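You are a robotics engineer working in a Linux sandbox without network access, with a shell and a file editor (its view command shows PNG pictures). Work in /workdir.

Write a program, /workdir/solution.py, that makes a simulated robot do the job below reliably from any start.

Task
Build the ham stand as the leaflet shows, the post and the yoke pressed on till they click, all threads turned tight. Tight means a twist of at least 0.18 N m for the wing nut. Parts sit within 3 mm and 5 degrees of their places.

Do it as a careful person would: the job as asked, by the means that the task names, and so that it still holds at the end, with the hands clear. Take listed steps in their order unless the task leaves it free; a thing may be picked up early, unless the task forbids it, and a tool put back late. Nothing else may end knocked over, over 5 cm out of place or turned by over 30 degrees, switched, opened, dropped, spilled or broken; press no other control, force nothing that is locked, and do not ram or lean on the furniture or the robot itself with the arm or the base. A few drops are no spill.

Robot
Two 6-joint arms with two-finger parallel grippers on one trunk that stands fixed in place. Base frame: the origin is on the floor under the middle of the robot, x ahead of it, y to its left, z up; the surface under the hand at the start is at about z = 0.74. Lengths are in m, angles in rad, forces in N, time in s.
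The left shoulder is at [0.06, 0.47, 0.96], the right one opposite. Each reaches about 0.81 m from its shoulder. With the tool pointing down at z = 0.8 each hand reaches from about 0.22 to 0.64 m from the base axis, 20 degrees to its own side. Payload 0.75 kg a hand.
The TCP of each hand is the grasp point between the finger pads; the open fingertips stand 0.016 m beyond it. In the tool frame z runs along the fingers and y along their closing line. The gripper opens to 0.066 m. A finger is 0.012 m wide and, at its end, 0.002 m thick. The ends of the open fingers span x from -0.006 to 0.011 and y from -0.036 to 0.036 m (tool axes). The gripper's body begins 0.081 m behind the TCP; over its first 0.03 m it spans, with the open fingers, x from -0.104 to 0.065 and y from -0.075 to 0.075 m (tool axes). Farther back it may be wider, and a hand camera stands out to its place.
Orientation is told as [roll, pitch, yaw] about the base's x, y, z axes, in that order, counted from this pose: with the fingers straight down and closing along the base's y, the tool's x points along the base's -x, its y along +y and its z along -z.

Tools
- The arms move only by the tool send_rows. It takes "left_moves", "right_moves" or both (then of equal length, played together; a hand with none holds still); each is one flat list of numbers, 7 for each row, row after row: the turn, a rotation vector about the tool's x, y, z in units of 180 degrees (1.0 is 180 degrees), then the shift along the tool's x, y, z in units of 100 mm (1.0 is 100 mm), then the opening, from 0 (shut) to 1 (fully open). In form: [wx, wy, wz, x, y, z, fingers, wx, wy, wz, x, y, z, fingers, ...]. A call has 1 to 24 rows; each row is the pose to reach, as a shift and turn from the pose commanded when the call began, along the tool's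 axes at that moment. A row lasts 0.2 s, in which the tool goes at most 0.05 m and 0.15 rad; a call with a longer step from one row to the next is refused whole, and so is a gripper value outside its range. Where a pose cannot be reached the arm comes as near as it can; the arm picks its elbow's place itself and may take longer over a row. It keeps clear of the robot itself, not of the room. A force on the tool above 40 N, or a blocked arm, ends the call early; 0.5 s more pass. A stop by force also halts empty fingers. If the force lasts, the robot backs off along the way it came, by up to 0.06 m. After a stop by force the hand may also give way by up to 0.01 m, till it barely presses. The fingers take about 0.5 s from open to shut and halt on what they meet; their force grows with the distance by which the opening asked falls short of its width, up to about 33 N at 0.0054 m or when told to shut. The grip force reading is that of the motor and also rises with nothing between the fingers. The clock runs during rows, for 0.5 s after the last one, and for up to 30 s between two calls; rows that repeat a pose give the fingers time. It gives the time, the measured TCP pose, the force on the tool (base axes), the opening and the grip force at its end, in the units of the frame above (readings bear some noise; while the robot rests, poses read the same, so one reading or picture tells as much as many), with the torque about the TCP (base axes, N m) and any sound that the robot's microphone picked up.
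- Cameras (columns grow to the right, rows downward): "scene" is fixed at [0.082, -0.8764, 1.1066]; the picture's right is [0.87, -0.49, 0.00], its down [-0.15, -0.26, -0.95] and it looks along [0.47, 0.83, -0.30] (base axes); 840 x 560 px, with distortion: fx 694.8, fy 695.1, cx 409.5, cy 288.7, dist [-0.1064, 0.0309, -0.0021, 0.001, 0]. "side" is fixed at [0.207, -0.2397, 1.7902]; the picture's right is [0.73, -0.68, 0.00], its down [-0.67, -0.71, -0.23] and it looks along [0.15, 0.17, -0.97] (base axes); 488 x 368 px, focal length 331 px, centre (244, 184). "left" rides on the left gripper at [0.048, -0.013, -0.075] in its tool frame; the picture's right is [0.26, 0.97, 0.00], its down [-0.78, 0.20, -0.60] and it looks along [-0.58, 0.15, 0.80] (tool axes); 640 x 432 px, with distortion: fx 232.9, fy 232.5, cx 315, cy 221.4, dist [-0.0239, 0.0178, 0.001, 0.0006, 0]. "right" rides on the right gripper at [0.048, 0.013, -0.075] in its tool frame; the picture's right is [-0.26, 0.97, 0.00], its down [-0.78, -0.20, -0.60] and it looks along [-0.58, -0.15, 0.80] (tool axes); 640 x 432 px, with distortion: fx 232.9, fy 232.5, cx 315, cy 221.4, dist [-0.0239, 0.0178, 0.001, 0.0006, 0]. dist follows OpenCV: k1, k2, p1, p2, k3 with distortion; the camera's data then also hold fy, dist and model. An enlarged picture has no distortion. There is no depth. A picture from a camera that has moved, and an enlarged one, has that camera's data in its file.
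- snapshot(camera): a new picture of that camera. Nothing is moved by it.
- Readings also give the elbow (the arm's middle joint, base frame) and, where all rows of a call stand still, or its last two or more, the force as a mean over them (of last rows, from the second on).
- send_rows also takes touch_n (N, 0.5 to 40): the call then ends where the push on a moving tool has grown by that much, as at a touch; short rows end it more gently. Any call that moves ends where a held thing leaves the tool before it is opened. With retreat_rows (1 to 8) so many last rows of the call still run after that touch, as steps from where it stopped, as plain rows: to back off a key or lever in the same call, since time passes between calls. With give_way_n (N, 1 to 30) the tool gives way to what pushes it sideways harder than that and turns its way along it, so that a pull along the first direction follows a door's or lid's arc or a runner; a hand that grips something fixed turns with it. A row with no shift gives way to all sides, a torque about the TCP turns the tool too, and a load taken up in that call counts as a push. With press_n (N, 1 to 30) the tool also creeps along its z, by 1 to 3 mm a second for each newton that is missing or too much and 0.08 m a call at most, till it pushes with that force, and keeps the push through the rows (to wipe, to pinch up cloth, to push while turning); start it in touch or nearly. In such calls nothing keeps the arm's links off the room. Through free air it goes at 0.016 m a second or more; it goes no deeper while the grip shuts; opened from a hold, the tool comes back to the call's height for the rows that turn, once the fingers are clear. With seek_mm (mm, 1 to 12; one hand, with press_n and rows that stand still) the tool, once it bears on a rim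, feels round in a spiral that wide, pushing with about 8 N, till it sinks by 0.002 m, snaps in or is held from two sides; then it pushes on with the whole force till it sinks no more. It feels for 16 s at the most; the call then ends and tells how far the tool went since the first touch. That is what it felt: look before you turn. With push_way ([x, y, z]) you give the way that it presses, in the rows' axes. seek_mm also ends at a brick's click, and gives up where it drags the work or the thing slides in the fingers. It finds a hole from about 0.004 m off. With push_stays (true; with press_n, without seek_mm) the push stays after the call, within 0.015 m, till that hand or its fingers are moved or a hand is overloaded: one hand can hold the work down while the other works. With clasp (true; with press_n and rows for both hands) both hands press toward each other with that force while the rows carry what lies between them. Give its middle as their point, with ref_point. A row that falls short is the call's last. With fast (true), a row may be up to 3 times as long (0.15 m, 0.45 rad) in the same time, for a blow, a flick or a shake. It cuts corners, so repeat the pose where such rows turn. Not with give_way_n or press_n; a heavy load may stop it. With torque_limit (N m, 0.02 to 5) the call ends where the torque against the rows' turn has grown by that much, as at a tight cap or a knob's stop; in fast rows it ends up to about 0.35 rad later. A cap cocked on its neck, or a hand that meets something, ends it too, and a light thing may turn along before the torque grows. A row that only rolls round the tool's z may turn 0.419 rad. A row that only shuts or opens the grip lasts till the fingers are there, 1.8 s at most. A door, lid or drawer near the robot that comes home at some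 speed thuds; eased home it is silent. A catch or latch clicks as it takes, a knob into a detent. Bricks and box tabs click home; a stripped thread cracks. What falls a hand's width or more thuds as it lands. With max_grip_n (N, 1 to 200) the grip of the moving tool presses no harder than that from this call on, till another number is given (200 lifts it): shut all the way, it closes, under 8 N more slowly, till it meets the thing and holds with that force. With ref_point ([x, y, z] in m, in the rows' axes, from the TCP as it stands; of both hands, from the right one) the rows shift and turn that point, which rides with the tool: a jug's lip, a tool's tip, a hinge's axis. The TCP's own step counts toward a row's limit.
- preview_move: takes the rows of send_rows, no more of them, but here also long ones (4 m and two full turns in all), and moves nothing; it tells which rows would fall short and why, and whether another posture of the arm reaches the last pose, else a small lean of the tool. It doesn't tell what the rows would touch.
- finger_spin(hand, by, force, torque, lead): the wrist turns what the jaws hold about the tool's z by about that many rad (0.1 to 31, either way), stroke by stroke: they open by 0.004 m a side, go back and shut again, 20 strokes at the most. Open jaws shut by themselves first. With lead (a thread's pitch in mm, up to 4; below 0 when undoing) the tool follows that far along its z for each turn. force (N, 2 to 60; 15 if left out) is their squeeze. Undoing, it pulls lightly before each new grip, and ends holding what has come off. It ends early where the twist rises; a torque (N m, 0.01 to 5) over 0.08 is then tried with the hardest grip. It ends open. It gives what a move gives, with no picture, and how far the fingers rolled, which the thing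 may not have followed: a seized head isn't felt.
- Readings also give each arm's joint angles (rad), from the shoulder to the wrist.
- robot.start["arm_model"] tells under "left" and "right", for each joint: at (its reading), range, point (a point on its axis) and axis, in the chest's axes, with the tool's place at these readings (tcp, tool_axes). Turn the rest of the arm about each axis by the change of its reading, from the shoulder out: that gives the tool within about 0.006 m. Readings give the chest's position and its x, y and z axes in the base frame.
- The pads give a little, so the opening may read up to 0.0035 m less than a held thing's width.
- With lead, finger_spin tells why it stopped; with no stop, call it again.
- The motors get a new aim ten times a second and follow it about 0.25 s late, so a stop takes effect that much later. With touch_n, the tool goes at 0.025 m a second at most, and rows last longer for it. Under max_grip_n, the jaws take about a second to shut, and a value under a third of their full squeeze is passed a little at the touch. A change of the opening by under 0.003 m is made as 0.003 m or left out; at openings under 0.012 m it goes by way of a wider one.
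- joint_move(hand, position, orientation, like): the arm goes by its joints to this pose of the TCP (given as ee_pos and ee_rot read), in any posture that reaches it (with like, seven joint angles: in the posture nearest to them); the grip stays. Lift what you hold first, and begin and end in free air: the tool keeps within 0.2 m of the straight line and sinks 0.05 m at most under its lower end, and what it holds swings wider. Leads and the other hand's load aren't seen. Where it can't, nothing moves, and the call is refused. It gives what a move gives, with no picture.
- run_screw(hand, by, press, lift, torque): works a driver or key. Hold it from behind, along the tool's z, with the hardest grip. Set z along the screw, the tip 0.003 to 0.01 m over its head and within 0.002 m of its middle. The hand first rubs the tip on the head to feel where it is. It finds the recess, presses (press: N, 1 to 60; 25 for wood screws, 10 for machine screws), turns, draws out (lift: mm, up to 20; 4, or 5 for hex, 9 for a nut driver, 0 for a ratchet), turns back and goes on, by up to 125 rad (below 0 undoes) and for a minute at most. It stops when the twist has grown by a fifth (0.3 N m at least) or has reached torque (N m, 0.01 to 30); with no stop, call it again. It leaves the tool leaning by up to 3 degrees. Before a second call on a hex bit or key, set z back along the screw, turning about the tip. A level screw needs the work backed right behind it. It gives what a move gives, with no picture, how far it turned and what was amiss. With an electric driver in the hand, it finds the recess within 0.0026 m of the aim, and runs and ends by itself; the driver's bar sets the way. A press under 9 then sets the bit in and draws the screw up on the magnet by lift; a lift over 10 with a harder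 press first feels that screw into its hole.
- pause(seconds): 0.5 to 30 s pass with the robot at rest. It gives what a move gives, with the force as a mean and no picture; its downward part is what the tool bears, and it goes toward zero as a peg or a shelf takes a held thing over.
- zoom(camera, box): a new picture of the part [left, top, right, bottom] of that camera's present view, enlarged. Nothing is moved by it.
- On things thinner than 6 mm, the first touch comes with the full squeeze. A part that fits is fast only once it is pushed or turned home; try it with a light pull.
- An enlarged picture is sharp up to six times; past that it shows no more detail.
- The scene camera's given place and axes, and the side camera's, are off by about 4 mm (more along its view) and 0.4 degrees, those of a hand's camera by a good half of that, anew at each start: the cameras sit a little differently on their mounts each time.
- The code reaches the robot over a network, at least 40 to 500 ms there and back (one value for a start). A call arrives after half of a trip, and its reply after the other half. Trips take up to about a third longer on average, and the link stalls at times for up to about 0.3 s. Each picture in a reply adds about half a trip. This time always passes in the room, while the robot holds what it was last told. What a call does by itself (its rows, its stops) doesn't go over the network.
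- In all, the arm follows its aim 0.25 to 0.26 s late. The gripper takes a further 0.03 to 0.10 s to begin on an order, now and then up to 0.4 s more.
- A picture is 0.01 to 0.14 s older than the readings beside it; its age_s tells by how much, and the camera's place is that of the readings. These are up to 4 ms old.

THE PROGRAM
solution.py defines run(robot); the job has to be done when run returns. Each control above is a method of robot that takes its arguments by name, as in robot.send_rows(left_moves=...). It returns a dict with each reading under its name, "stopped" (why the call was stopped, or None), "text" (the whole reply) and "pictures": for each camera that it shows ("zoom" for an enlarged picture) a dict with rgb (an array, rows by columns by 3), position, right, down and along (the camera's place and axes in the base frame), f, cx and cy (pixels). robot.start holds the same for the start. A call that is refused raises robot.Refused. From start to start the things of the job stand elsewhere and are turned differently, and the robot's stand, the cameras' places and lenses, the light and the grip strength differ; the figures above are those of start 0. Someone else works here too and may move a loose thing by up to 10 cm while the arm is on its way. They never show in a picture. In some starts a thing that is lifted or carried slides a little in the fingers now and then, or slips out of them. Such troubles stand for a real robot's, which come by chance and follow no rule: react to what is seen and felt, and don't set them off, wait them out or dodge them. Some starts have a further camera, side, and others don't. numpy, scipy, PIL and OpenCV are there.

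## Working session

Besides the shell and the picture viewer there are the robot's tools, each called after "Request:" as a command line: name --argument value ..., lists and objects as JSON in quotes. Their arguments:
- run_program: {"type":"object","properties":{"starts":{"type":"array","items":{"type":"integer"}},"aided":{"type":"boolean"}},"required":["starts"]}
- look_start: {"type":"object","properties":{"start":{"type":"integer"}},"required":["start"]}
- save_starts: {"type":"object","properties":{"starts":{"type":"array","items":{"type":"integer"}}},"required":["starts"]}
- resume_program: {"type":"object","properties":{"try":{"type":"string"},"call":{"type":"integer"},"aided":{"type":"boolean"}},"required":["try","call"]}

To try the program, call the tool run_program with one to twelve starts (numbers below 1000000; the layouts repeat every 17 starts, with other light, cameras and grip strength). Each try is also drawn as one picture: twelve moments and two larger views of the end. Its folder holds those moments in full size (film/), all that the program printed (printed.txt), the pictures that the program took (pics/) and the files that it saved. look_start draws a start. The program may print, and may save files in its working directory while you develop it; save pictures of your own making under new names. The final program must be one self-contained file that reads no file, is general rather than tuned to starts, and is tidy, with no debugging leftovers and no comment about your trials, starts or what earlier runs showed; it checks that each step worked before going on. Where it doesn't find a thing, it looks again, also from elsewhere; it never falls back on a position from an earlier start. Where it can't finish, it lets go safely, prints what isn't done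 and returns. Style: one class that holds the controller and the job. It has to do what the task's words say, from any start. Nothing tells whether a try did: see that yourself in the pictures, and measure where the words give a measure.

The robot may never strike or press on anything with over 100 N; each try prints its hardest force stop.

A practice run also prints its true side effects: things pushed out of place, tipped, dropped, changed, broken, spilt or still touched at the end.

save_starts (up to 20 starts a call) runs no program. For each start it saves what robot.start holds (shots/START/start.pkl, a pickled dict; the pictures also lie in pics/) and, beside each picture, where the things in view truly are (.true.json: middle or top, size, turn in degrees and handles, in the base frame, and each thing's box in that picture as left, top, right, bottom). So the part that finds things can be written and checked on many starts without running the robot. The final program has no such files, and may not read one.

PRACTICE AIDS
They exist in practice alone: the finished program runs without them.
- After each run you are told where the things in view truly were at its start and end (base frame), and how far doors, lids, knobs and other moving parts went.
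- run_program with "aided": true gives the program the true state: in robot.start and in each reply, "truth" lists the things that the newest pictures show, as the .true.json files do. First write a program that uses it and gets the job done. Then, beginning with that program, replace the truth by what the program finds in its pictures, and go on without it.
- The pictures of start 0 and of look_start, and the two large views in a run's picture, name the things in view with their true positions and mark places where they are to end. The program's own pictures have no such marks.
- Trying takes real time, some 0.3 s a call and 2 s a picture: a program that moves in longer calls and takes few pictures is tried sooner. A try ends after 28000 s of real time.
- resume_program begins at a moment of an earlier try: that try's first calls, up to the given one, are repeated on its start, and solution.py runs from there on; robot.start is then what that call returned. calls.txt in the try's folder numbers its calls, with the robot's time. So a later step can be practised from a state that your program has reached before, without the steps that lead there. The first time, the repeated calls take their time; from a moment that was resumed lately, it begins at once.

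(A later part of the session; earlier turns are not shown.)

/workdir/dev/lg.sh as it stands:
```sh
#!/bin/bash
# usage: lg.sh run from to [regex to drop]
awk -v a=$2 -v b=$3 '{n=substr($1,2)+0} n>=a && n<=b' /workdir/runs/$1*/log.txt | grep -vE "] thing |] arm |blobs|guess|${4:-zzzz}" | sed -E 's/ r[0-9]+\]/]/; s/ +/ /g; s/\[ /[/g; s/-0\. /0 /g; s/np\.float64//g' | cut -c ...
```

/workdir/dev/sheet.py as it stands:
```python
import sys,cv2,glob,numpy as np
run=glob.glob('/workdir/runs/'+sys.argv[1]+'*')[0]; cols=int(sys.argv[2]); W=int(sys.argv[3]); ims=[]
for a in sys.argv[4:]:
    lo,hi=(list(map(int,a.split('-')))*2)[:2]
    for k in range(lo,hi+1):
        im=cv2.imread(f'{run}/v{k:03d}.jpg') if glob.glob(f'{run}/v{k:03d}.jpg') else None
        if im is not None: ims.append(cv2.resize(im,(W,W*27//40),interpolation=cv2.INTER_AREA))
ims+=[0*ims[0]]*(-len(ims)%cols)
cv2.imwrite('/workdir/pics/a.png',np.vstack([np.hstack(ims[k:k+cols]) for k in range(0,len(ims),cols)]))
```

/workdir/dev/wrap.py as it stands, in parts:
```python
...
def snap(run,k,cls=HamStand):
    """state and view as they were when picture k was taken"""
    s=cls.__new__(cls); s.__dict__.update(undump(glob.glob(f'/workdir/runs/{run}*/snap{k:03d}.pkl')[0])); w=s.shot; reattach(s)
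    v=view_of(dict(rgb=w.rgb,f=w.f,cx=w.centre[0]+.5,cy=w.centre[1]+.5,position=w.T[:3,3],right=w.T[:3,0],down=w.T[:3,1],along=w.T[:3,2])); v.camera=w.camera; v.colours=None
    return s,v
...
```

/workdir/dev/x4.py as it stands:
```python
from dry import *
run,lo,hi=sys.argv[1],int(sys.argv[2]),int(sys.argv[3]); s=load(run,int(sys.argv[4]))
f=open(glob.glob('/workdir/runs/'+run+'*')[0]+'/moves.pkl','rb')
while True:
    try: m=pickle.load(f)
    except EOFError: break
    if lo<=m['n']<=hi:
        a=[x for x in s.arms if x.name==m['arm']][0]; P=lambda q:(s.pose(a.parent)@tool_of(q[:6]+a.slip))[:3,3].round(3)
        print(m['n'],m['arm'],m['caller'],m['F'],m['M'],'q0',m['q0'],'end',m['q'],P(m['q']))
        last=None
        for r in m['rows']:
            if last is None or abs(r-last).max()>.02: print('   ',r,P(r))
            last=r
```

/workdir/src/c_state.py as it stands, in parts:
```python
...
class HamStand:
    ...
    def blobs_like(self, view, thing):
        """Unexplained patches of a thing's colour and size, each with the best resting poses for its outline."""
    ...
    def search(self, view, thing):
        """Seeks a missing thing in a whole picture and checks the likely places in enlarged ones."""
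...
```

View /workdir/pics/a.png

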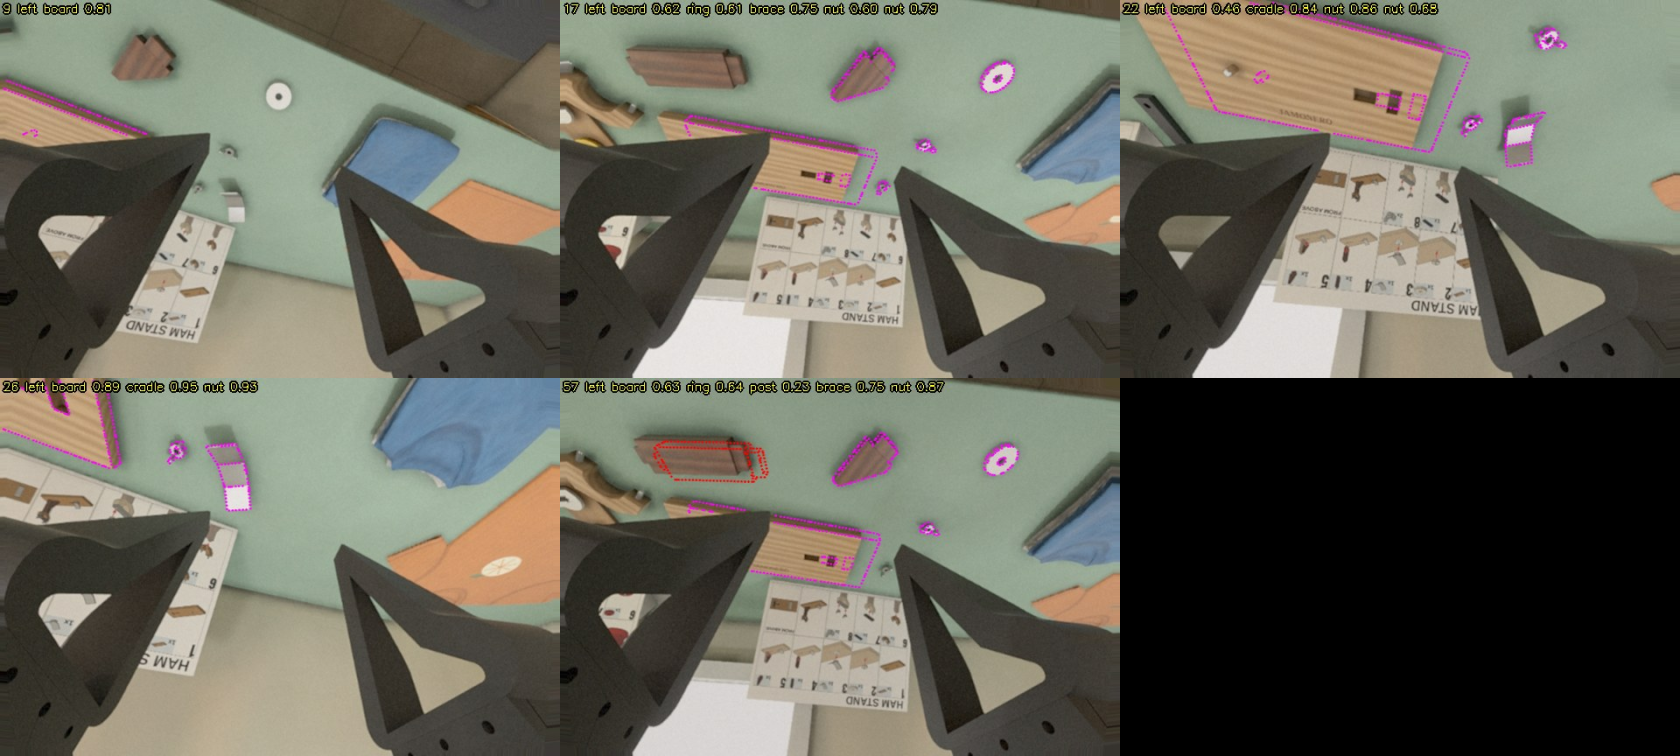

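```bash
cd /workdir; sed -n '/^def edge_points/,/^def colours_of/p' src/a_geometry.py; sed -n '/^def colours_of/,$p' src/a_geometry.py
```

```text
def edge_points(view, model, T, screens, spacing):
    """Visible points of a model's edges, some pixels apart, with their normals.

    J tells how they move along those with the pose, and then with the model's thickness and with its size.
    """
    eye = apply(inv(T), view.T[:3, 3])
    front_a, front_b = (((eye - model.points) * normal).sum(1) > 0 for normal in (model.a, model.b))
    outline = front_a != front_b
    k = np.r_[np.flatnonzero(outline), np.flatnonzero(front_a & front_b & model.crease)]
    pixels, depth = project(view, apply(T, model.points[k]))
    steps = project(view, apply(T, model.points[k] + model.steps[k]))[0] - pixels
    length = norm(steps, axis=1)
    keep = in_picture(view, pixels, depth) & (length * depth > 0.25 * view.f * norm(model.steps[k], axis=1))
    keep &= np.diff(np.r_[0, np.cumsum(length * keep) // (spacing / 2)]) > 0
    keep[keep] = ~hidden(model, eye, model.points[k[keep]], -0.1 * MM)
    keep = np.flatnonzero(keep)[np.unique(pixels[keep] // spacing @ [1, 1000], return_index=True)[1]]
    for body, place, margin in screens:
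        back = inv(place)
        keep = keep[~hidden(body, apply(back, view.T[:3, 3]), apply(back @ T, model.points[k[keep]]), margin)]
    k, along = k[keep], steps[keep] / length[keep, None]
    middle = model.a[k] + model.b[k]
    out = np.cross(model.steps[k], eye - model.points[k])
    out = np.where(outline[k, None], out * np.sign((out * middle).sum(1))[:, None], middle)
    out /= norm(out, axis=1)[:, None] + 1e-15
    rounding = out - middle / ((middle ** 2).sum(1)[:, None] / 2).clip(0.5)
    points = apply(T, model.points[k] + model.fillet[k, None] * rounding)
    pixels, depth = project(view, points)
    normals = np.c_[-along[:, 1], along[:, 0]]
    rate = np.c_[normals * view.f, -((pixels - view.centre) * normals).sum(1)] / depth[:, None] @ view.T[:3, :3].T
    growth = [(rate @ T[:3, :3] * way).sum(1) for way in (out, (model.points[k] - model.centre) / model.radius)]
    return Bag(pixels=pixels, along=along, normals=normals, depth=depth, outline=outline[k],
               J=np.c_[rate, np.cross(points - T[:3, 3], rate), np.transpose(growth)])


def edges_across(view, points, reach):
    """Places and strengths of the picture's edges along the normals of the points."""
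    steps = np.arange(-reach - 1, reach + 2)
    lines = points.pixels[:, None] + points.normals[:, None] * steps[:, None]
    colour = np.mean([cv2.remap(view.channels, np.float32(lines + aside * points.along[:, None]), None, cv2.INTER_LINEAR,
                                borderMode=cv2.BORDER_REPLICATE) for aside in (-1.5, 0, 1.5)], 0)
    slope = norm(colour[:, 2:] - colour[:, :-2], axis=2)
    before, after = np.roll(slope, 1, 1), np.roll(slope, -1, 1)
    places = steps[1:-1] + np.clip(0.5 * (before - after) / np.minimum(before + after - 2 * slope, -1e-6), -0.5, 0.5)
    contrast = (slope / (cv2.blur(colour[:, 1:-1, 0], (7, 1)) + 25)) ** 2
    strength = np.where((slope > before) & (slope >= after), contrast / (contrast + 0.01), 0)
    strength[:, [0, -1]] = 0
    if view.covered is not None:
        strength *= cv2.remap(view.covered, np.float32(lines[:, 1:-1]), None, cv2.INTER_NEAREST) == 0
    return places, strength


def coarse_step(view, points, covariance):
    """The likely step of a pose that brings most of its edge points onto edges, by an annealed random search."""
    random, root = np.random.default_rng(0), np.linalg.cholesky(covariance)
    A = points.J[:, :6] @ root
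    reach = int(np.clip(3 * np.percentile(norm(A, axis=1), 90), 4, 80))
    strength = np.pad(edges_across(view, points, reach)[1], ((0, 0), (25, 25)))
    trials, width, scatter = np.r_[np.zeros((1, 6)), random.normal(size=(1500, 6))], max(1.2, reach / 10), 0.5
    for _ in range(7):
        near = range(-int(2.5 * width), int(2.5 * width) + 1)
        reward = np.max([np.roll(strength, k, 1) * np.float32(np.exp(-0.5 * (k / width) ** 2)) for k in near], 0)
        index = np.clip(np.rint(trials @ A.T).astype(int) + reach + 25, 0, reward.shape[1] - 1)
        best = trials[np.argsort(0.003 * (trials ** 2).sum(1) - reward[np.arange(len(A)), index].mean(1))[:40]]
        jump = np.linalg.cholesky(inv(A.T @ A / len(A) / width ** 2 + np.eye(6) / scatter ** 2))
        trials = np.r_[best, np.repeat(best, 20, 0) + 0.6 * random.normal(size=(800, 6)) @ jump.T]
        width, scatter = max(1.2, 0.7 * width), 0.8 * scatter
    return root @ best[0]


def fit_edges(view, model, guess, covariance, screens):
    """Fits a model to the picture. Gives pose, score and what the edges tell of the pose, or None if too few show."""
    T, prior = guess, inv(covariance)
    for search in (covariance, 0.3 * covariance, 0.05 * covariance):
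        points = edge_points(view, model, T, screens, 5)
        if len(points.J) < 10:
            return None
        if np.mean((points.J[:, :6] @ search * points.J[:, :6]).sum(1)) > 1.5:
            T = nudge(T, coarse_step(view, points, search))
    for reach in (2.5, 2, 1.5, 1.2, 1.2):
        points = edge_points(view, model, T, screens, 3.5)
        J, K = points.J[:, :6], points.J[:, 6:]
        if len(J) < 14:
            return None
        places, strength = edges_across(view, points, int(2 * reach) + 2)
        best = np.arange(len(J)), (strength * np.exp(-0.5 * (places / reach) ** 2)).argmax(1)
        miss, strength = places[best], strength[best]
        noise = (0.4 ** 2 + (0.15 * MM * view.f / points.depth) ** 2) * max(1, len(J) / 25)
        left = miss
        for _ in range(4):
            weight = strength / (1 + (2 * left / reach) ** 2) ** 2 / noise
            growth = np.linalg.solve(K.T * weight @ K + np.eye(2) / (0.2 * MM) ** 2, K.T * weight)
            gather = J.T * weight - J.T * weight @ K @ growth
            step = np.linalg.solve(gather @ J + prior, gather @ miss - prior @ offset(guess, T))
            left = miss - J @ step - K @ (growth @ (miss - J @ step))
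        pull = gather @ (miss + J @ offset(guess, T))
        T = nudge(T, step)
    score = np.average(strength * np.exp(-0.5 * left ** 2), weights=np.where(points.outline, 1, 0.5))
    return Bag(T=T, score=score / model.clarity, count=len(J), information=gather @ J, pull=pull)


def colours_of(view):
def colours_of(view):
    """Masks of the table, of wood, of dark wood and of colourless things, by their tone against the table's."""
    logs = np.log(cv2.GaussianBlur(view.rgb.astype(np.float32), (0, 0), 0.7) + 4)
    tone = np.dstack([logs.mean(2), logs[..., 0] - logs[..., 1], logs[..., 1] - logs[..., 2]])
    green = (tone[..., 1] < -0.04) & (tone[..., 2] > 0.06) & (tone[..., 0] > 3.5)
    light, red, yellow = np.moveaxis(tone - (np.median(tone[green], 0) if green.any() else 0), 2, 0)
    wood = red > 0.28
    table = (red < 0.085) & (red > -0.12) & (yellow > -0.09) & (light > -1.2)
    return dict(table=table, wood=wood, dark=wood & (light + 2 * yellow < -0.15), plain=~table & ~wood)


def outline_matches(view, body, rests, place, blob, known):
    """Resting poses near a place, best first, rated by how well their outline covers a blob; 'known' pixels count."""
    scale = min(1.0, 28 * project(view, place)[1] / (view.f * body.radius))
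    origin = project(view, place)[0] - 64 / scale
    window = Bag(T=view.T, f=view.f * scale, centre=(view.centre - origin) * scale, size=np.array([128, 128]))
    warp = np.c_[np.eye(2), -origin] * scale
    blob, known = (cv2.warpAffine(np.float32(mask), warp, (128, 128)) for mask in (blob, known))
    blob, known, matches = np.pad(blob, 16), np.pad(known, 16), []
    for rest, period in rests:
        for yaw in np.radians(np.arange(0, period, 10)):
            T = turn(Z, yaw) @ rest
            centre = apply(T, body.centre)
            T = shift(point_at(view, project(view, place)[0], centre[2]) - centre) @ T
            for _ in range(2):
                mask = np.float32(silhouette(window, body, T))
                shared, seen = (cv2.matchTemplate(image, mask, cv2.TM_CCORR) for image in (blob, known))
                rating = 2 * shared / (seen + blob.sum() + 0.15 * (mask.sum() - seen) + 1)
                best = np.unravel_index(rating.argmax(), rating.shape)
                centre = apply(T, body.centre)
                T = shift(point_at(window, project(window, centre)[0] + best[::-1] - 16, centre[2]) - centre) @ T
            matches.append((rating[best], T))
    return sorted(matches, key=lambda match: -match[0])
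```

```bash
cd /workdir/dev; cat > t_b.py <<'E'
import glob,re,numpy as np
S=[];L=[]
for d in sorted(glob.glob('/workdir/runs/030_*')+glob.glob('/workdir/runs/028_*')):
    survey=True
    for l in open(d+'/log.txt'):
        if 'SAVED' in l: survey=False
        m=re.search(r'v(\d+) (\w+) board ([\d. ]+) n (\d+) d \[([^\]]+)\] (.*)',l)
        if m:
            sc=[float(x) for x in m.group(3).split()]; v=np.array([float(x) for x in m.group(5).split()])
            (S if survey else L).append((d[-3:],int(m.group(1)),m.group(2),sc[-1] if 'MOVED' in l else sc[0],int(m.group(4)),round(float(np.linalg.norm(v[:3])),1),m.group(6).strip()))
for name,R in(('survey',S),('later',L)):
    print(name,len(R),np.histogram([r[3] for r in R],[0,.3,.42,.5,.55,.6,.65,.7,.75,.8,1.1])[0])
print([r for r in S if r[3]<.72])
print([r for r in L if .42<r[3]<.7 and r[5]>4])
E
python3 t_b.py | tr -d "'" | fold -w 220
```

```text
survey 239 [  0   2   3   2   1   2   1   4   6 218]
later 2457 [   7   27   14   19   29   34   46  210  409 1662]
[(129, 17, left, 0.7, 142, 3.7, m2 2), (129, 20, left, 0.51, 322, 1.4, m2 1), (129, 23, left, 0.35, 206, 2.2, REJ), (129, 30, right, 0.61, 178, 5.4, m2 2), (129, 34, right, 0.51, 330, 0.3, m2 1), (129, 37, right, 0.35, 2
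06, 5.6, REJ), (129, 40, scene, 0.44, 327, 7.0, m2 2), (137, 9, left, 0.71, 237, 52.4, m2 5), (140, 33, right, 0.66, 359, 2.3, m2 1), (145, 17, left, 0.62, 214, 19.0, m2 13), (145, 22, left, 0.46, 367, 16.3, m2 17), (145
, 41, right, 0.56, 370, 4.5, m2 3), (145, 48, right, 0.45, 153, 7.1, m2 4), (148, 31, right, 0.71, 94, 3.8, m2 2)]
[(145, 106, right, 0.44, 113, 10.3, m2 6)]
```

```bash
cd /workdir; grep -E 'board' runs/028_start129/log.txt | head -24 | sed -E 's/ r[0-9]+\]/]/; s/ +/ /g' | cut -c1-130; diff src_027/c_state.py src/c_state.py | cut -c1-160 | head -60
```

```text
[4 6s] blobs v4 board []
[8 9s] blobs v8 board [(0.8, [0.7, -0.01])]
[9 9s] guess v9 board [ 0.7 -0.01] 0.82 228
[9 9s] guess v9 board [ 0.7 -0.01] 0.78 253
[9 9s] guess v9 board [ 0.58 -0.03] 0.86 232
[9 9s] guess v9 board [ 0.58 -0.03] 0.84 239
[9 9s] guess v9 board [ 0.66 -0.05] 0.76 255
[9 9s] guess v9 board [ 0.66 -0.05] 0.81 222
[9 9s] guess v9 board [ 0.61 -0.09] 0.34 283
[9 9s] guess v9 board [ 0.61 -0.09] 0.54 161
[9 9s] v9 left board 0.86 n 231 d [ 0.1 -0.2 -0.2 -0.1 0. -0. ] m2 0 
[17 22s] v17 left board 0.70 n 142 d [-0.2 -1.2 3.5 0. -0.4 -0.2] m2 2 
[20 26s] v20 left board 0.51 0.53 n 322 d [-1.3 -0.1 -0.4 0. 0.1 0. ] m2 1 
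[23 32s] v23 left board 0.35 0.36 n 206 d [ 1.5 -0.4 1.5 -0.1 -0.1 0.1] REJ 
[28 38s] v28 right board 0.79 n 79 d [ 6.5 6.1 9.9 4.8 2.7 -5.1] m2 4 
[30 42s] v30 right board 0.61 0.61 n 178 d [-4.9 0.8 -2.1 -0.2 -0. 0.1] m2 2 
[34 49s] v34 right board 0.51 0.51 n 330 d [-0.2 -0.2 0.2 0. 0. -0.1] m2 1 
[37 55s] v37 right board 0.35 0.42 n 206 d [ 2.4 -4.8 -1.5 -0.3 -0.2 -0.2] REJ 
[40 60s] v40 scene board 0.44 0.42 n 327 d [ 0.2 -1.2 -6.9 -0.1 0.4 -0.2] m2 2 
[40 60s] thing board True [590.9 -32.8 766.4] yaw 91.6 tilt 0.2
[44 67s] v44 left board 0.70 n 144 d [ 0.4 -1.6 1.6 -0.1 -0.2 -0.1] m2 1 
[47 76s] v47 right board 0.60 0.59 n 179 d [-0.1 0.1 -0. -0. 0. 0. ] m2 0 
[52 88s] v52 left board 0.58 0.57 n 197 d [-0.9 -0.5 -0.5 -0. 0.1 -0. ] m2 0 
[56 100s] v56 right board 0.61 0.61 n 212 d [-0.3 -0.3 -0.2 0. 0. -0.1] m2 0 
8c8,10
< PATIENCE = 5
---
> RISES = (0.04, 0.09, 0.14, 0.2, 0.27)
> SLANTS = [(0, 0), (0.15, 0), (0.35, 0), (0.2, 0.2), (0.2, -0.2), (0.02, 0.15), (0.02, -0.15)]
> PATIENCE = 7
202c204
<         return fit and fit.score
---
>         return fit.score if fit and (fit.score > SEEN or fit.count > 40) else None
227,228c229
<         mask = known & np.where(board, view.colours[part.colour] & (part.colour != 'wood'),
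<                                 view.colours['plain' if part.colour == 'plain' else 'wood'])
---
>         mask = known & view.colours[part.colour] & ~(board & (part.colour == 'wood'))
290d290
<         scores = [(thing, self.measure(view, thing)) for thing in self.things if thing.found and not thing.fast]
291a292,294
>             if thing.found and not thing.seat and not self.holder(thing):
>                 score = self.measure(view, thing)
>                 thing.found = score is None or not camera.arm or score > (PROVEN if thing is self.board else SEEN)
295,298d297
<         free = np.uint8((view.colours or colours_of(view))['table'])
<         for thing in self.things:
<             if thing.found and camera.arm:
<                 free |= cv2.dilate(silhouette(view, thing.model, self.pose(thing)), np.ones((5, 5)))
301,302c300,306
<         self.unknown[inside] &= free[tuple(np.rint(pixels[inside]).astype(int).T[::-1])] == 0
<         return scores
---
>         pixels = tuple(np.rint(pixels[inside]).astype(int).T[::-1])
>         free = (view.colours or colours_of(view))['table'][pixels]
>         for thing in self.things:
>             if thing.found and camera.arm and not self.holder(thing):
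>                 beside = grown(footprint(self.corners(thing)), 0.04)[cells_of(VOXELS[inside])]
>                 free |= cv2.dilate(silhouette(view, thing.model, self.pose(thing)), np.ones((5, 5)))[pixels] & beside > 0
>         self.unknown[inside] &= ~free
```

```bash
cd /workdir; for d in runs/028_* runs/030_*; do echo -n "${d: -3} "; grep -E 'guess v[0-9]+ board|blobs v[0-9]+ board' $d/log.txt | head -14 | sed -E 's/.*blobs (v[0-9]+) board \[(\(([0-9.]+))?.*/| \1 \3:/; s/.*\] ([0-9.]+|None).*/\1/' | tr '\n' ' '; echo; done
```

```text
119 | v4 0.9: 0.79 0.90 0.79 0.90 0.79 0.90 
120 | v4 0.84: 0.77 0.87 0.77 0.87 0.77 0.87 0.10 0.09 
122 | v4 0.96: 0.77 0.88 0.40 0.41 0.51 0.56 
123 | v4 0.96: 0.81 0.91 0.81 0.91 0.81 0.91 
126 | v4 0.92: 0.76 0.89 0.76 0.89 0.44 0.88 
128 | v4 0.87: 0.89 0.79 0.89 0.79 0.89 0.79 
129 | v4 : | v8 0.8: 0.82 0.78 0.86 0.84 0.76 0.81 0.34 0.54 
130 | v4 0.91: 0.79 0.89 0.79 0.89 0.79 0.51 
131 | v4 0.86: 0.73 0.84 0.11 0.11 0.73 0.84 0.10 0.10 
132 | v4 0.84: 0.81 0.91 0.81 0.91 0.81 0.91 
133 | v4 0.95: 0.85 0.92 0.84 0.92 0.85 0.92 
134 | v4 0.95: 0.81 0.90 0.81 0.90 0.81 0.50 
136 | v4 0.95: 0.82 0.89 0.82 0.89 0.58 0.89 
137 | v4 0.95: 0.77 0.89 0.77 0.89 0.77 0.89 
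138 | v4 0.95: 0.81 0.91 0.81 0.91 0.81 0.91 
139 | v4 0.97: 0.79 0.90 0.79 0.90 0.79 0.90 
140 | v4 0.96: 0.81 0.91 0.81 0.91 0.81 0.91 
142 | v4 0.97: 0.82 0.92 0.82 0.92 0.82 0.92 
144 | v4 0.97: 0.83 0.93 0.83 0.93 0.83 0.93 
145 | v4 0.87: 0.91 0.81 0.91 0.81 0.91 0.51 | v22 0.96: 0.91 0.80 0.91 0.80 0.91 0.80 
146 | v4 0.95: 0.79 0.89 0.78 0.89 0.79 0.89 
148 | v4 0.93: 0.83 0.93 0.83 0.93 0.83 0.45 
150 | v4 0.91: 0.81 0.91 0.81 0.91 0.81 0.91 
151 | v4 0.96: 0.85 0.94 0.85 0.94 0.85 0.94 
```

```bash
cd /workdir/dev; cat > t_c.py <<'E'
from dry import *
s,v=snap('028_start129',4)
print([(round(float(m[0][0]),2),m[0][1][:2,3].round(2)) for m in s.blobs_like(v,s.board)])
E
python3 t_c.py; cd ..; dev/lg.sh 030_start146 378 400 'doubt' 150; python3 dev/sheet.py 030_start146 3 560 388 390 392 393
```

```text
import 0.800884485244751 {'ring': 10, 'cradle': 36, 'post': 85, 'brace': 165, 'yoke': 66, 'bar': 68, 'nut': 47} [240, 59]
[]
[378 774s] follow right miss [0.3 -6.5 3.5 1.8 4.1 4.9] mm [-1.4 0. 2.3] F [-2.3, 0.2, 0.7]
[378 774s] centre 0.0
[378 774s] set_fast ('yoke', array([0., 0., 0., -0., -0., 0.]))
[378 774s] > pick bar right g15 seat 1 goal [0.4 -0.14 0.96] lean 0
[380 786s] follow right miss [-1.5 -1.2 -2. -0.2 0.4 -3.7] mm [1.1 -0.1 0.9] F [2.2, -0.3, -0.6]
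[381 786s] v381 right bar 0.85 n 303 d [0.4 0 0.2 0. 0 -0.1] m2 0 
[382 790s] follow right miss [-1.4 -0.6 2.6 -0.5 -2.5 -4.3] mm [-0.1 -0.8 -0.3] F [1.1, -0.1, -0.8]
[383 790s] v383 right bar 0.86 n 317 d [-0.2 -0.4 -0.3 0 0.1 0 ] m2 1 
[384 793s] follow right miss [1.1 -1.4 -1.7 -2.4 4.6 4.5] mm [0. 0.2 0.9] F [-0.4, -0.7, -1.6]
[385 793s] v385 right bar 0.86 n 311 d [-0.5 0.5 0.1 0. 0. 0.1] m2 3 
[386 796s] follow right miss [0. 0. -2.1 -5.1 3.5 6.1] mm [0.4 -0.5 0.4] F [1.5, -1.2, -1.7]
[386 796s] trim [-0.5 0.4 -1.8 0.1 0 0.1] -> [-0.4 0.6 -0.5 0 0.4 0.2] [0. 0. 7. -1. -14. 1.]
[387 796s] v387 right bar 0.85 n 328 d [0.2 0.1 0.1 0. 0 0. ] m2 1 
[387 796s] trim [-0.2 0.7 -0.3 0. 0.3 0.2] -> ok
[388 798s] set_fingers right ask 0.0 gap 24.8 F 33.2
[389 800s] follow right miss [0.3 -1. -2.3 -0.3 1.4 0.7] mm [0.7 0.4 0.9] F [0.0, 0.1, -1.8]
[390 800s] v390 right bar 0.92 n 282 d [0.2 -0.1 0.1 -0.2 0 0.1] m2 0 
[390 800s] > insert bar lean 0
[391 800s] !! send_rows stopped in row 6 (right hand): the held thing left the tool; the commanded pose is now the measured one {'heard': 'thud', 'sto
[391 803s] TROUBLE a move was stopped: stopped in row 6 (right hand): the held thing left the tool; the commanded pose is now the measured one [('step
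[395 808s] set_fingers right ask 38.0 gap 38.1 F 0.1
[396 811s] follow right miss [-1.9 -1.1 0.5 -0.1 -2.4 1.4] mm [0.7 -0.4 0.2] F [3.2, 1.2, 0.5]
[396 811s] > find bar
[397 811s] v397 right board 0.78 n 356 d [-0.3 -0.9 0.2 -0.1 0. 0. ] m2 3 
[399 819s] follow right miss [-3.9 -2. 3. 1.1 0.6 -2.9] mm [0.2 -1.5 -0.4] F [-0.6, -1.9, -1.9]
[400 819s] v400 right board 0.74 n 544 d [0.1 -1.1 -0.5 -0.1 0.1 -0.1] m2 1 
```

View /workdir/pics/a.png

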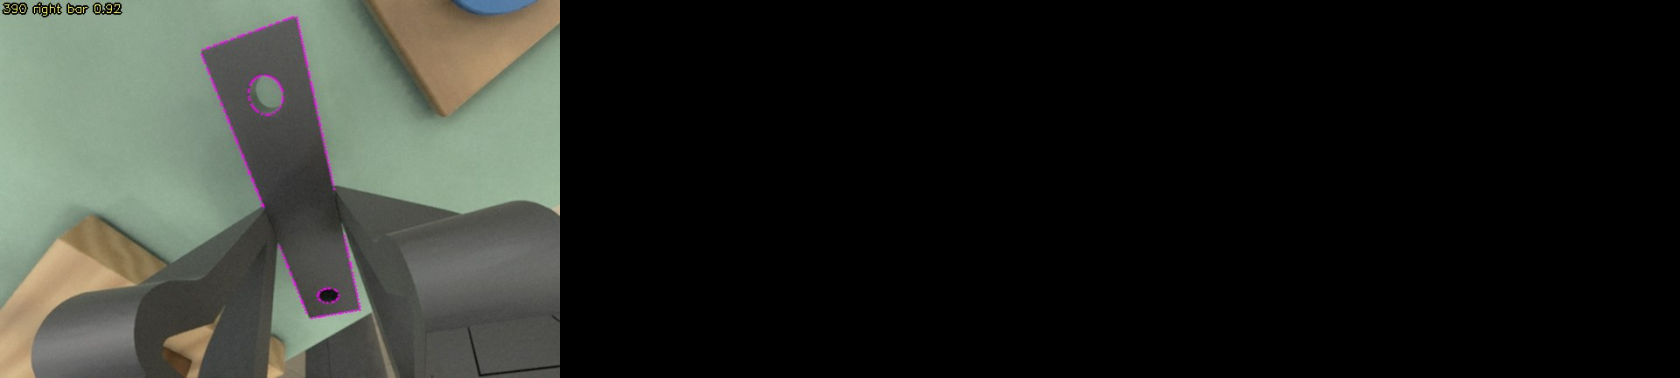

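```bash
cd /workdir; grep -E 'blobs.*bar|guess.*bar' runs/030_start146/log.txt | sed -n '/^\[39[7-9]/,$p' | head -16 | cut -c1-120; python3 dev/sheet.py 030_start146 3 600 397 400 403; cp pics/a.png pics/b.png; cat dev/w7.py; cd dev; python3 w7.py 028_start129 4
```

```text
[397 811s r1376]   blobs v397 bar []
[400 819s r1384]   blobs v400 bar []
[402 823s r1389]   blobs v402 bar [(0.9, [0.34, -0.34])]
[403 823s r1390]    guess v403 bar [ 0.34 -0.34] 0.50 336
[403 823s r1390]    guess v403 bar [ 0.34 -0.35] 0.50 336
[405 829s r1395]   blobs v405 bar []
[407 834s r1401]   blobs v407 bar []
[409 840s r1408]   blobs v409 bar []
[412 851s r1417]   blobs v412 bar []
[415 860s r1425]   blobs v415 bar []
[417 865s r1430]   blobs v417 bar []
[419 869s r1434]   blobs v419 bar []
[421 874s r1438]   blobs v421 bar []
[423 881s r1444]   blobs v423 bar []
[426 891s r1452]   blobs v426 bar []
[428 896s r1456]   blobs v428 bar []
from wrap import *
run=sys.argv[1]; ims=[]
for k in map(int,sys.argv[2:]):
    s,v=snap(run,k); c=colours_of(v); m=np.zeros(v.rgb.shape,np.uint8); m[c['table']]=(0,120,0); m[c['wood']]=(60,160,230); m[c['dark']]=(30,60,120); m[c['plain']]=(200,200,200)
    im=paint(v,[(t.model,s.pose(t),[]) for t in s.things if t.found]); ims.append(cv2.resize(np.hstack([im,m]),(1200,405),interpolation=cv2.INTER_AREA))
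cv2.imwrite('../pics/a.png',np.vstack(ims))
```

View /workdir/pics/b.png

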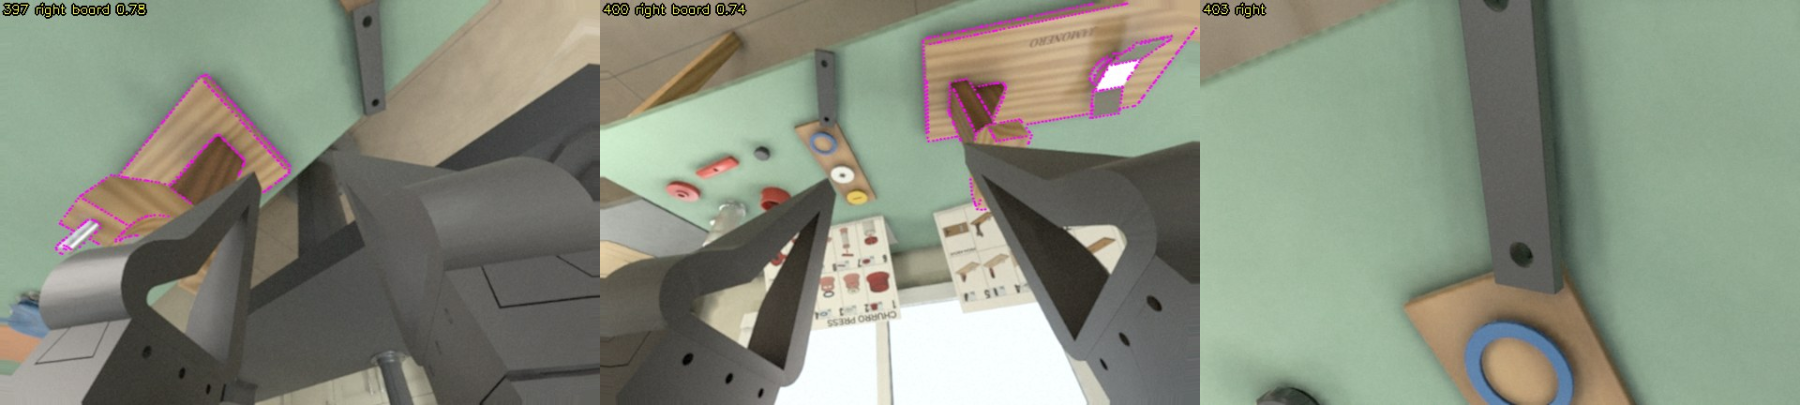

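View /workdir/pics/a.png

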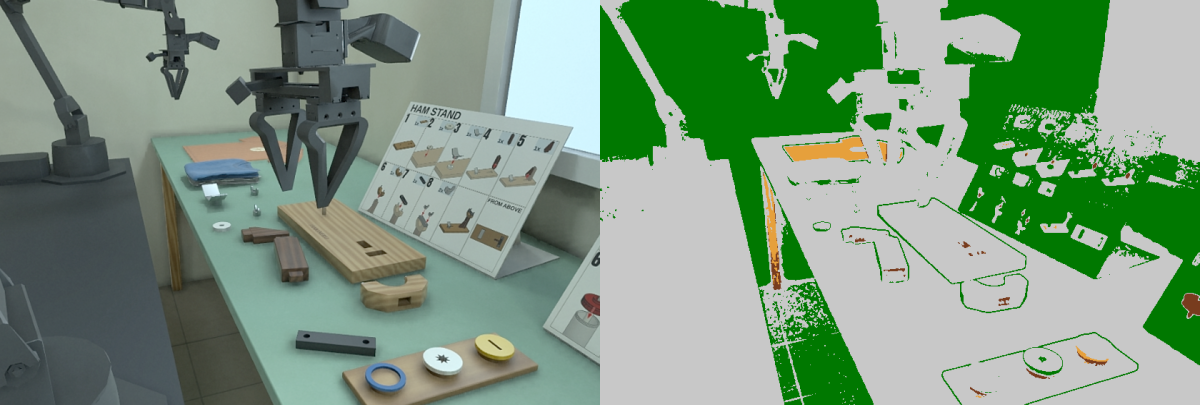

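```bash
cd /workdir; for d in runs/0[12]* runs/030*; do [ -f $d/log.txt ] && grep -n -E 'TROUBLE.*(left the tool|slipped)' $d/log.txt | while IFS=: read n rest; do echo "== $d $(echo $rest | cut -c1-90)"; head -$n $d/log.txt | grep -E '\] > ' | tail -1 | cut -c1-80; tail -n +$n $d/log.txt | grep -E '\] > |guess' | head -5 | cut -c1-90 | sed 's/^/      /'; done; done 2>/dev/null | head -70; cd dev; python3 x4.py 030_start146 391 391 390 | cut -c1-150
```

```text
== runs/017_start5 [100 170s r116] TROUBLE a move was stopped: stopped in row 18 (left hand): the held thing 
[79 132s r68] > slide [ 0.57 -0.1   0.77] -> [ 0.38 -0.12  0.77]
      [108 182s r135] > slide [ 0.57 -0.1   0.77] -> [ 0.38 -0.12  0.77]
== runs/028_start122 [105 216s r319] TROUBLE a move was stopped: stopped in row 15 (left hand): the held thing 
[86 172s r270] > slide [ 0.62 -0.2   0.77] -> [ 0.46 -0.26  0.77]
      [113 230s r340] > slide [ 0.54 -0.23  0.77] -> [ 0.46 -0.26  0.77]
      [144 289s r413] > pick ring left g7 seat 1 goal [ 0.45 -0.03  0.77] lean 20
      [156 315s r439] > insert ring lean 20
      [204 396s r576] > pick cradle left g8 seat 1 goal [ 0.45 -0.03  0.78] lean 30
      [217 423s r605] > insert cradle lean 30
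== runs/028_start126 [90 164s r255] TROUBLE a move was stopped: stopped in row 5 (left hand): the held thing le
[89 162s r253] > set_down brace
      [95 171s r261] > find brace
      [97 171s r264]    guess v97 brace [ 0.38 -0.04] 0.38 413
      [97 171s r264]    guess v97 brace [ 0.38 -0.05] 0.88 364
      [97 171s r264]    guess v97 brace [ 0.38 -0.05] 0.38 398
      [97 171s r264]    guess v97 brace [ 0.36 -0.05] 0.28 322
== runs/028_start126 [135 241s r358] TROUBLE a move was stopped: stopped in row 8 (left hand): the held thing l
[116 206s r317] > slide [ 0.61 -0.25  0.77] -> [ 0.46 -0.24  0.77]
      [143 253s r379] > pick post right g43 seat 0 goal [ 0.46 -0.44  0.75] lean 0
      [153 278s r405] > set_down post
      [163 296s r433] > slide [ 0.57 -0.26  0.77] -> [ 0.42 -0.24  0.77]
      [191 348s r496] > slide [ 0.51 -0.25  0.77] -> [ 0.44 -0.24  0.77]
      [218 397s r559] > pick ring left g4 seat 1 goal [ 0.43 -0.01  0.77] lean 10
== runs/028_start126 [183 337s r478] TROUBLE a move was stopped: stopped in row 11 (left hand): the held thing 
[163 296s r433] > slide [ 0.57 -0.26  0.77] -> [ 0.42 -0.24  0.77]
      [191 348s r496] > slide [ 0.51 -0.25  0.77] -> [ 0.44 -0.24  0.77]
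      [218 397s r559] > pick ring left g4 seat 1 goal [ 0.43 -0.01  0.77] lean 10
      [228 417s r581] > insert ring lean 10
      [251 448s r633] > pick cradle left g3 seat 1 goal [ 0.43 -0.01  0.78] lean 20
      [262 465s r653] > insert cradle lean 20
== runs/030_start139 [125 255s r523] TROUBLE a move was stopped: stopped in row 22 (left hand): the held thing 
[108 213s r474] > slide [ 0.62 -0.2   0.77] -> [ 0.46 -0.26  0.77]
      [133 267s r545] > slide [ 0.49 -0.25  0.77] -> [ 0.44 -0.26  0.77]
      [159 315s r616] > pick ring left g7 seat 1 goal [ 0.42 -0.03  0.77] lean 20
      [171 340s r646] > insert ring lean 20
      [192 372s r702] > pick cradle left g7 seat 1 goal [ 0.42 -0.03  0.78] lean 20
      [202 393s r727] > insert cradle lean 20
== runs/030_start146 [391 803s r1368] TROUBLE a move was stopped: stopped in row 6 (right hand): the held thing
[390 800s r1365] > insert bar lean 0
      [396 811s r1374] > find bar
      [403 823s r1390]    guess v403 bar [ 0.34 -0.34] 0.50 336
      [403 823s r1390]    guess v403 bar [ 0.34 -0.35] 0.50 336
      [444 929s r1495]    guess v444 bar [ 0.34 -0.34] 0.40 394
      [444 929s r1495]    guess v444 bar [ 0.35 -0.34] 0.42 389
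import 0.7995870113372803 {'ring': 10, 'cradle': 36, 'post': 85, 'brace': 165, 'yoke': 66, 'bar': 68, 'nut': 47} [240, 59]
391 right follow [-1.6, -1.2, -1.0] [-0.05, -0.12, -0.05] q0 [ 0.46  0.45  1.92  0.06  0.8  -2.05] end [ 0.56  0.18  1.8   0.06  1.19 -1.95] [ 0.38 -0
    [ 0.46  0.42  1.9   0.06  0.8  -2.05  0.  ] [ 0.41 -0.28  0.81]
    [ 0.49  0.34  1.89  0.06  0.89 -2.02  0.  ] [ 0.41 -0.28  0.84]
    [ 0.51  0.27  1.87  0.06  0.99 -2.    0.  ] [ 0.4  -0.27  0.87]
    [ 0.54  0.21  1.83  0.06  1.09 -1.97  0.  ] [ 0.4  -0.26  0.91]
    [ 0.56  0.16  1.77  0.06  1.19 -1.95  0.  ] [ 0.39 -0.25  0.94]
    [ 0.59  0.12  1.71  0.06  1.29 -1.92  0.  ] [ 0.38 -0.24  0.97]
    [ 0.61  0.1   1.63  0.06  1.4  -1.9   0.  ] [ 0.37 -0.24  1.01]
    [0.78 0.59 0.62 0.07 1.93 0.99 0.  ] [ 0.41 -0.11  1.08]
    [0.78 0.53 0.77 0.07 1.83 0.98 0.  ] [ 0.4  -0.11  1.07]
    [0.78 0.51 0.87 0.07 1.74 0.98 0.  ] [ 0.41 -0.11  1.05]
```

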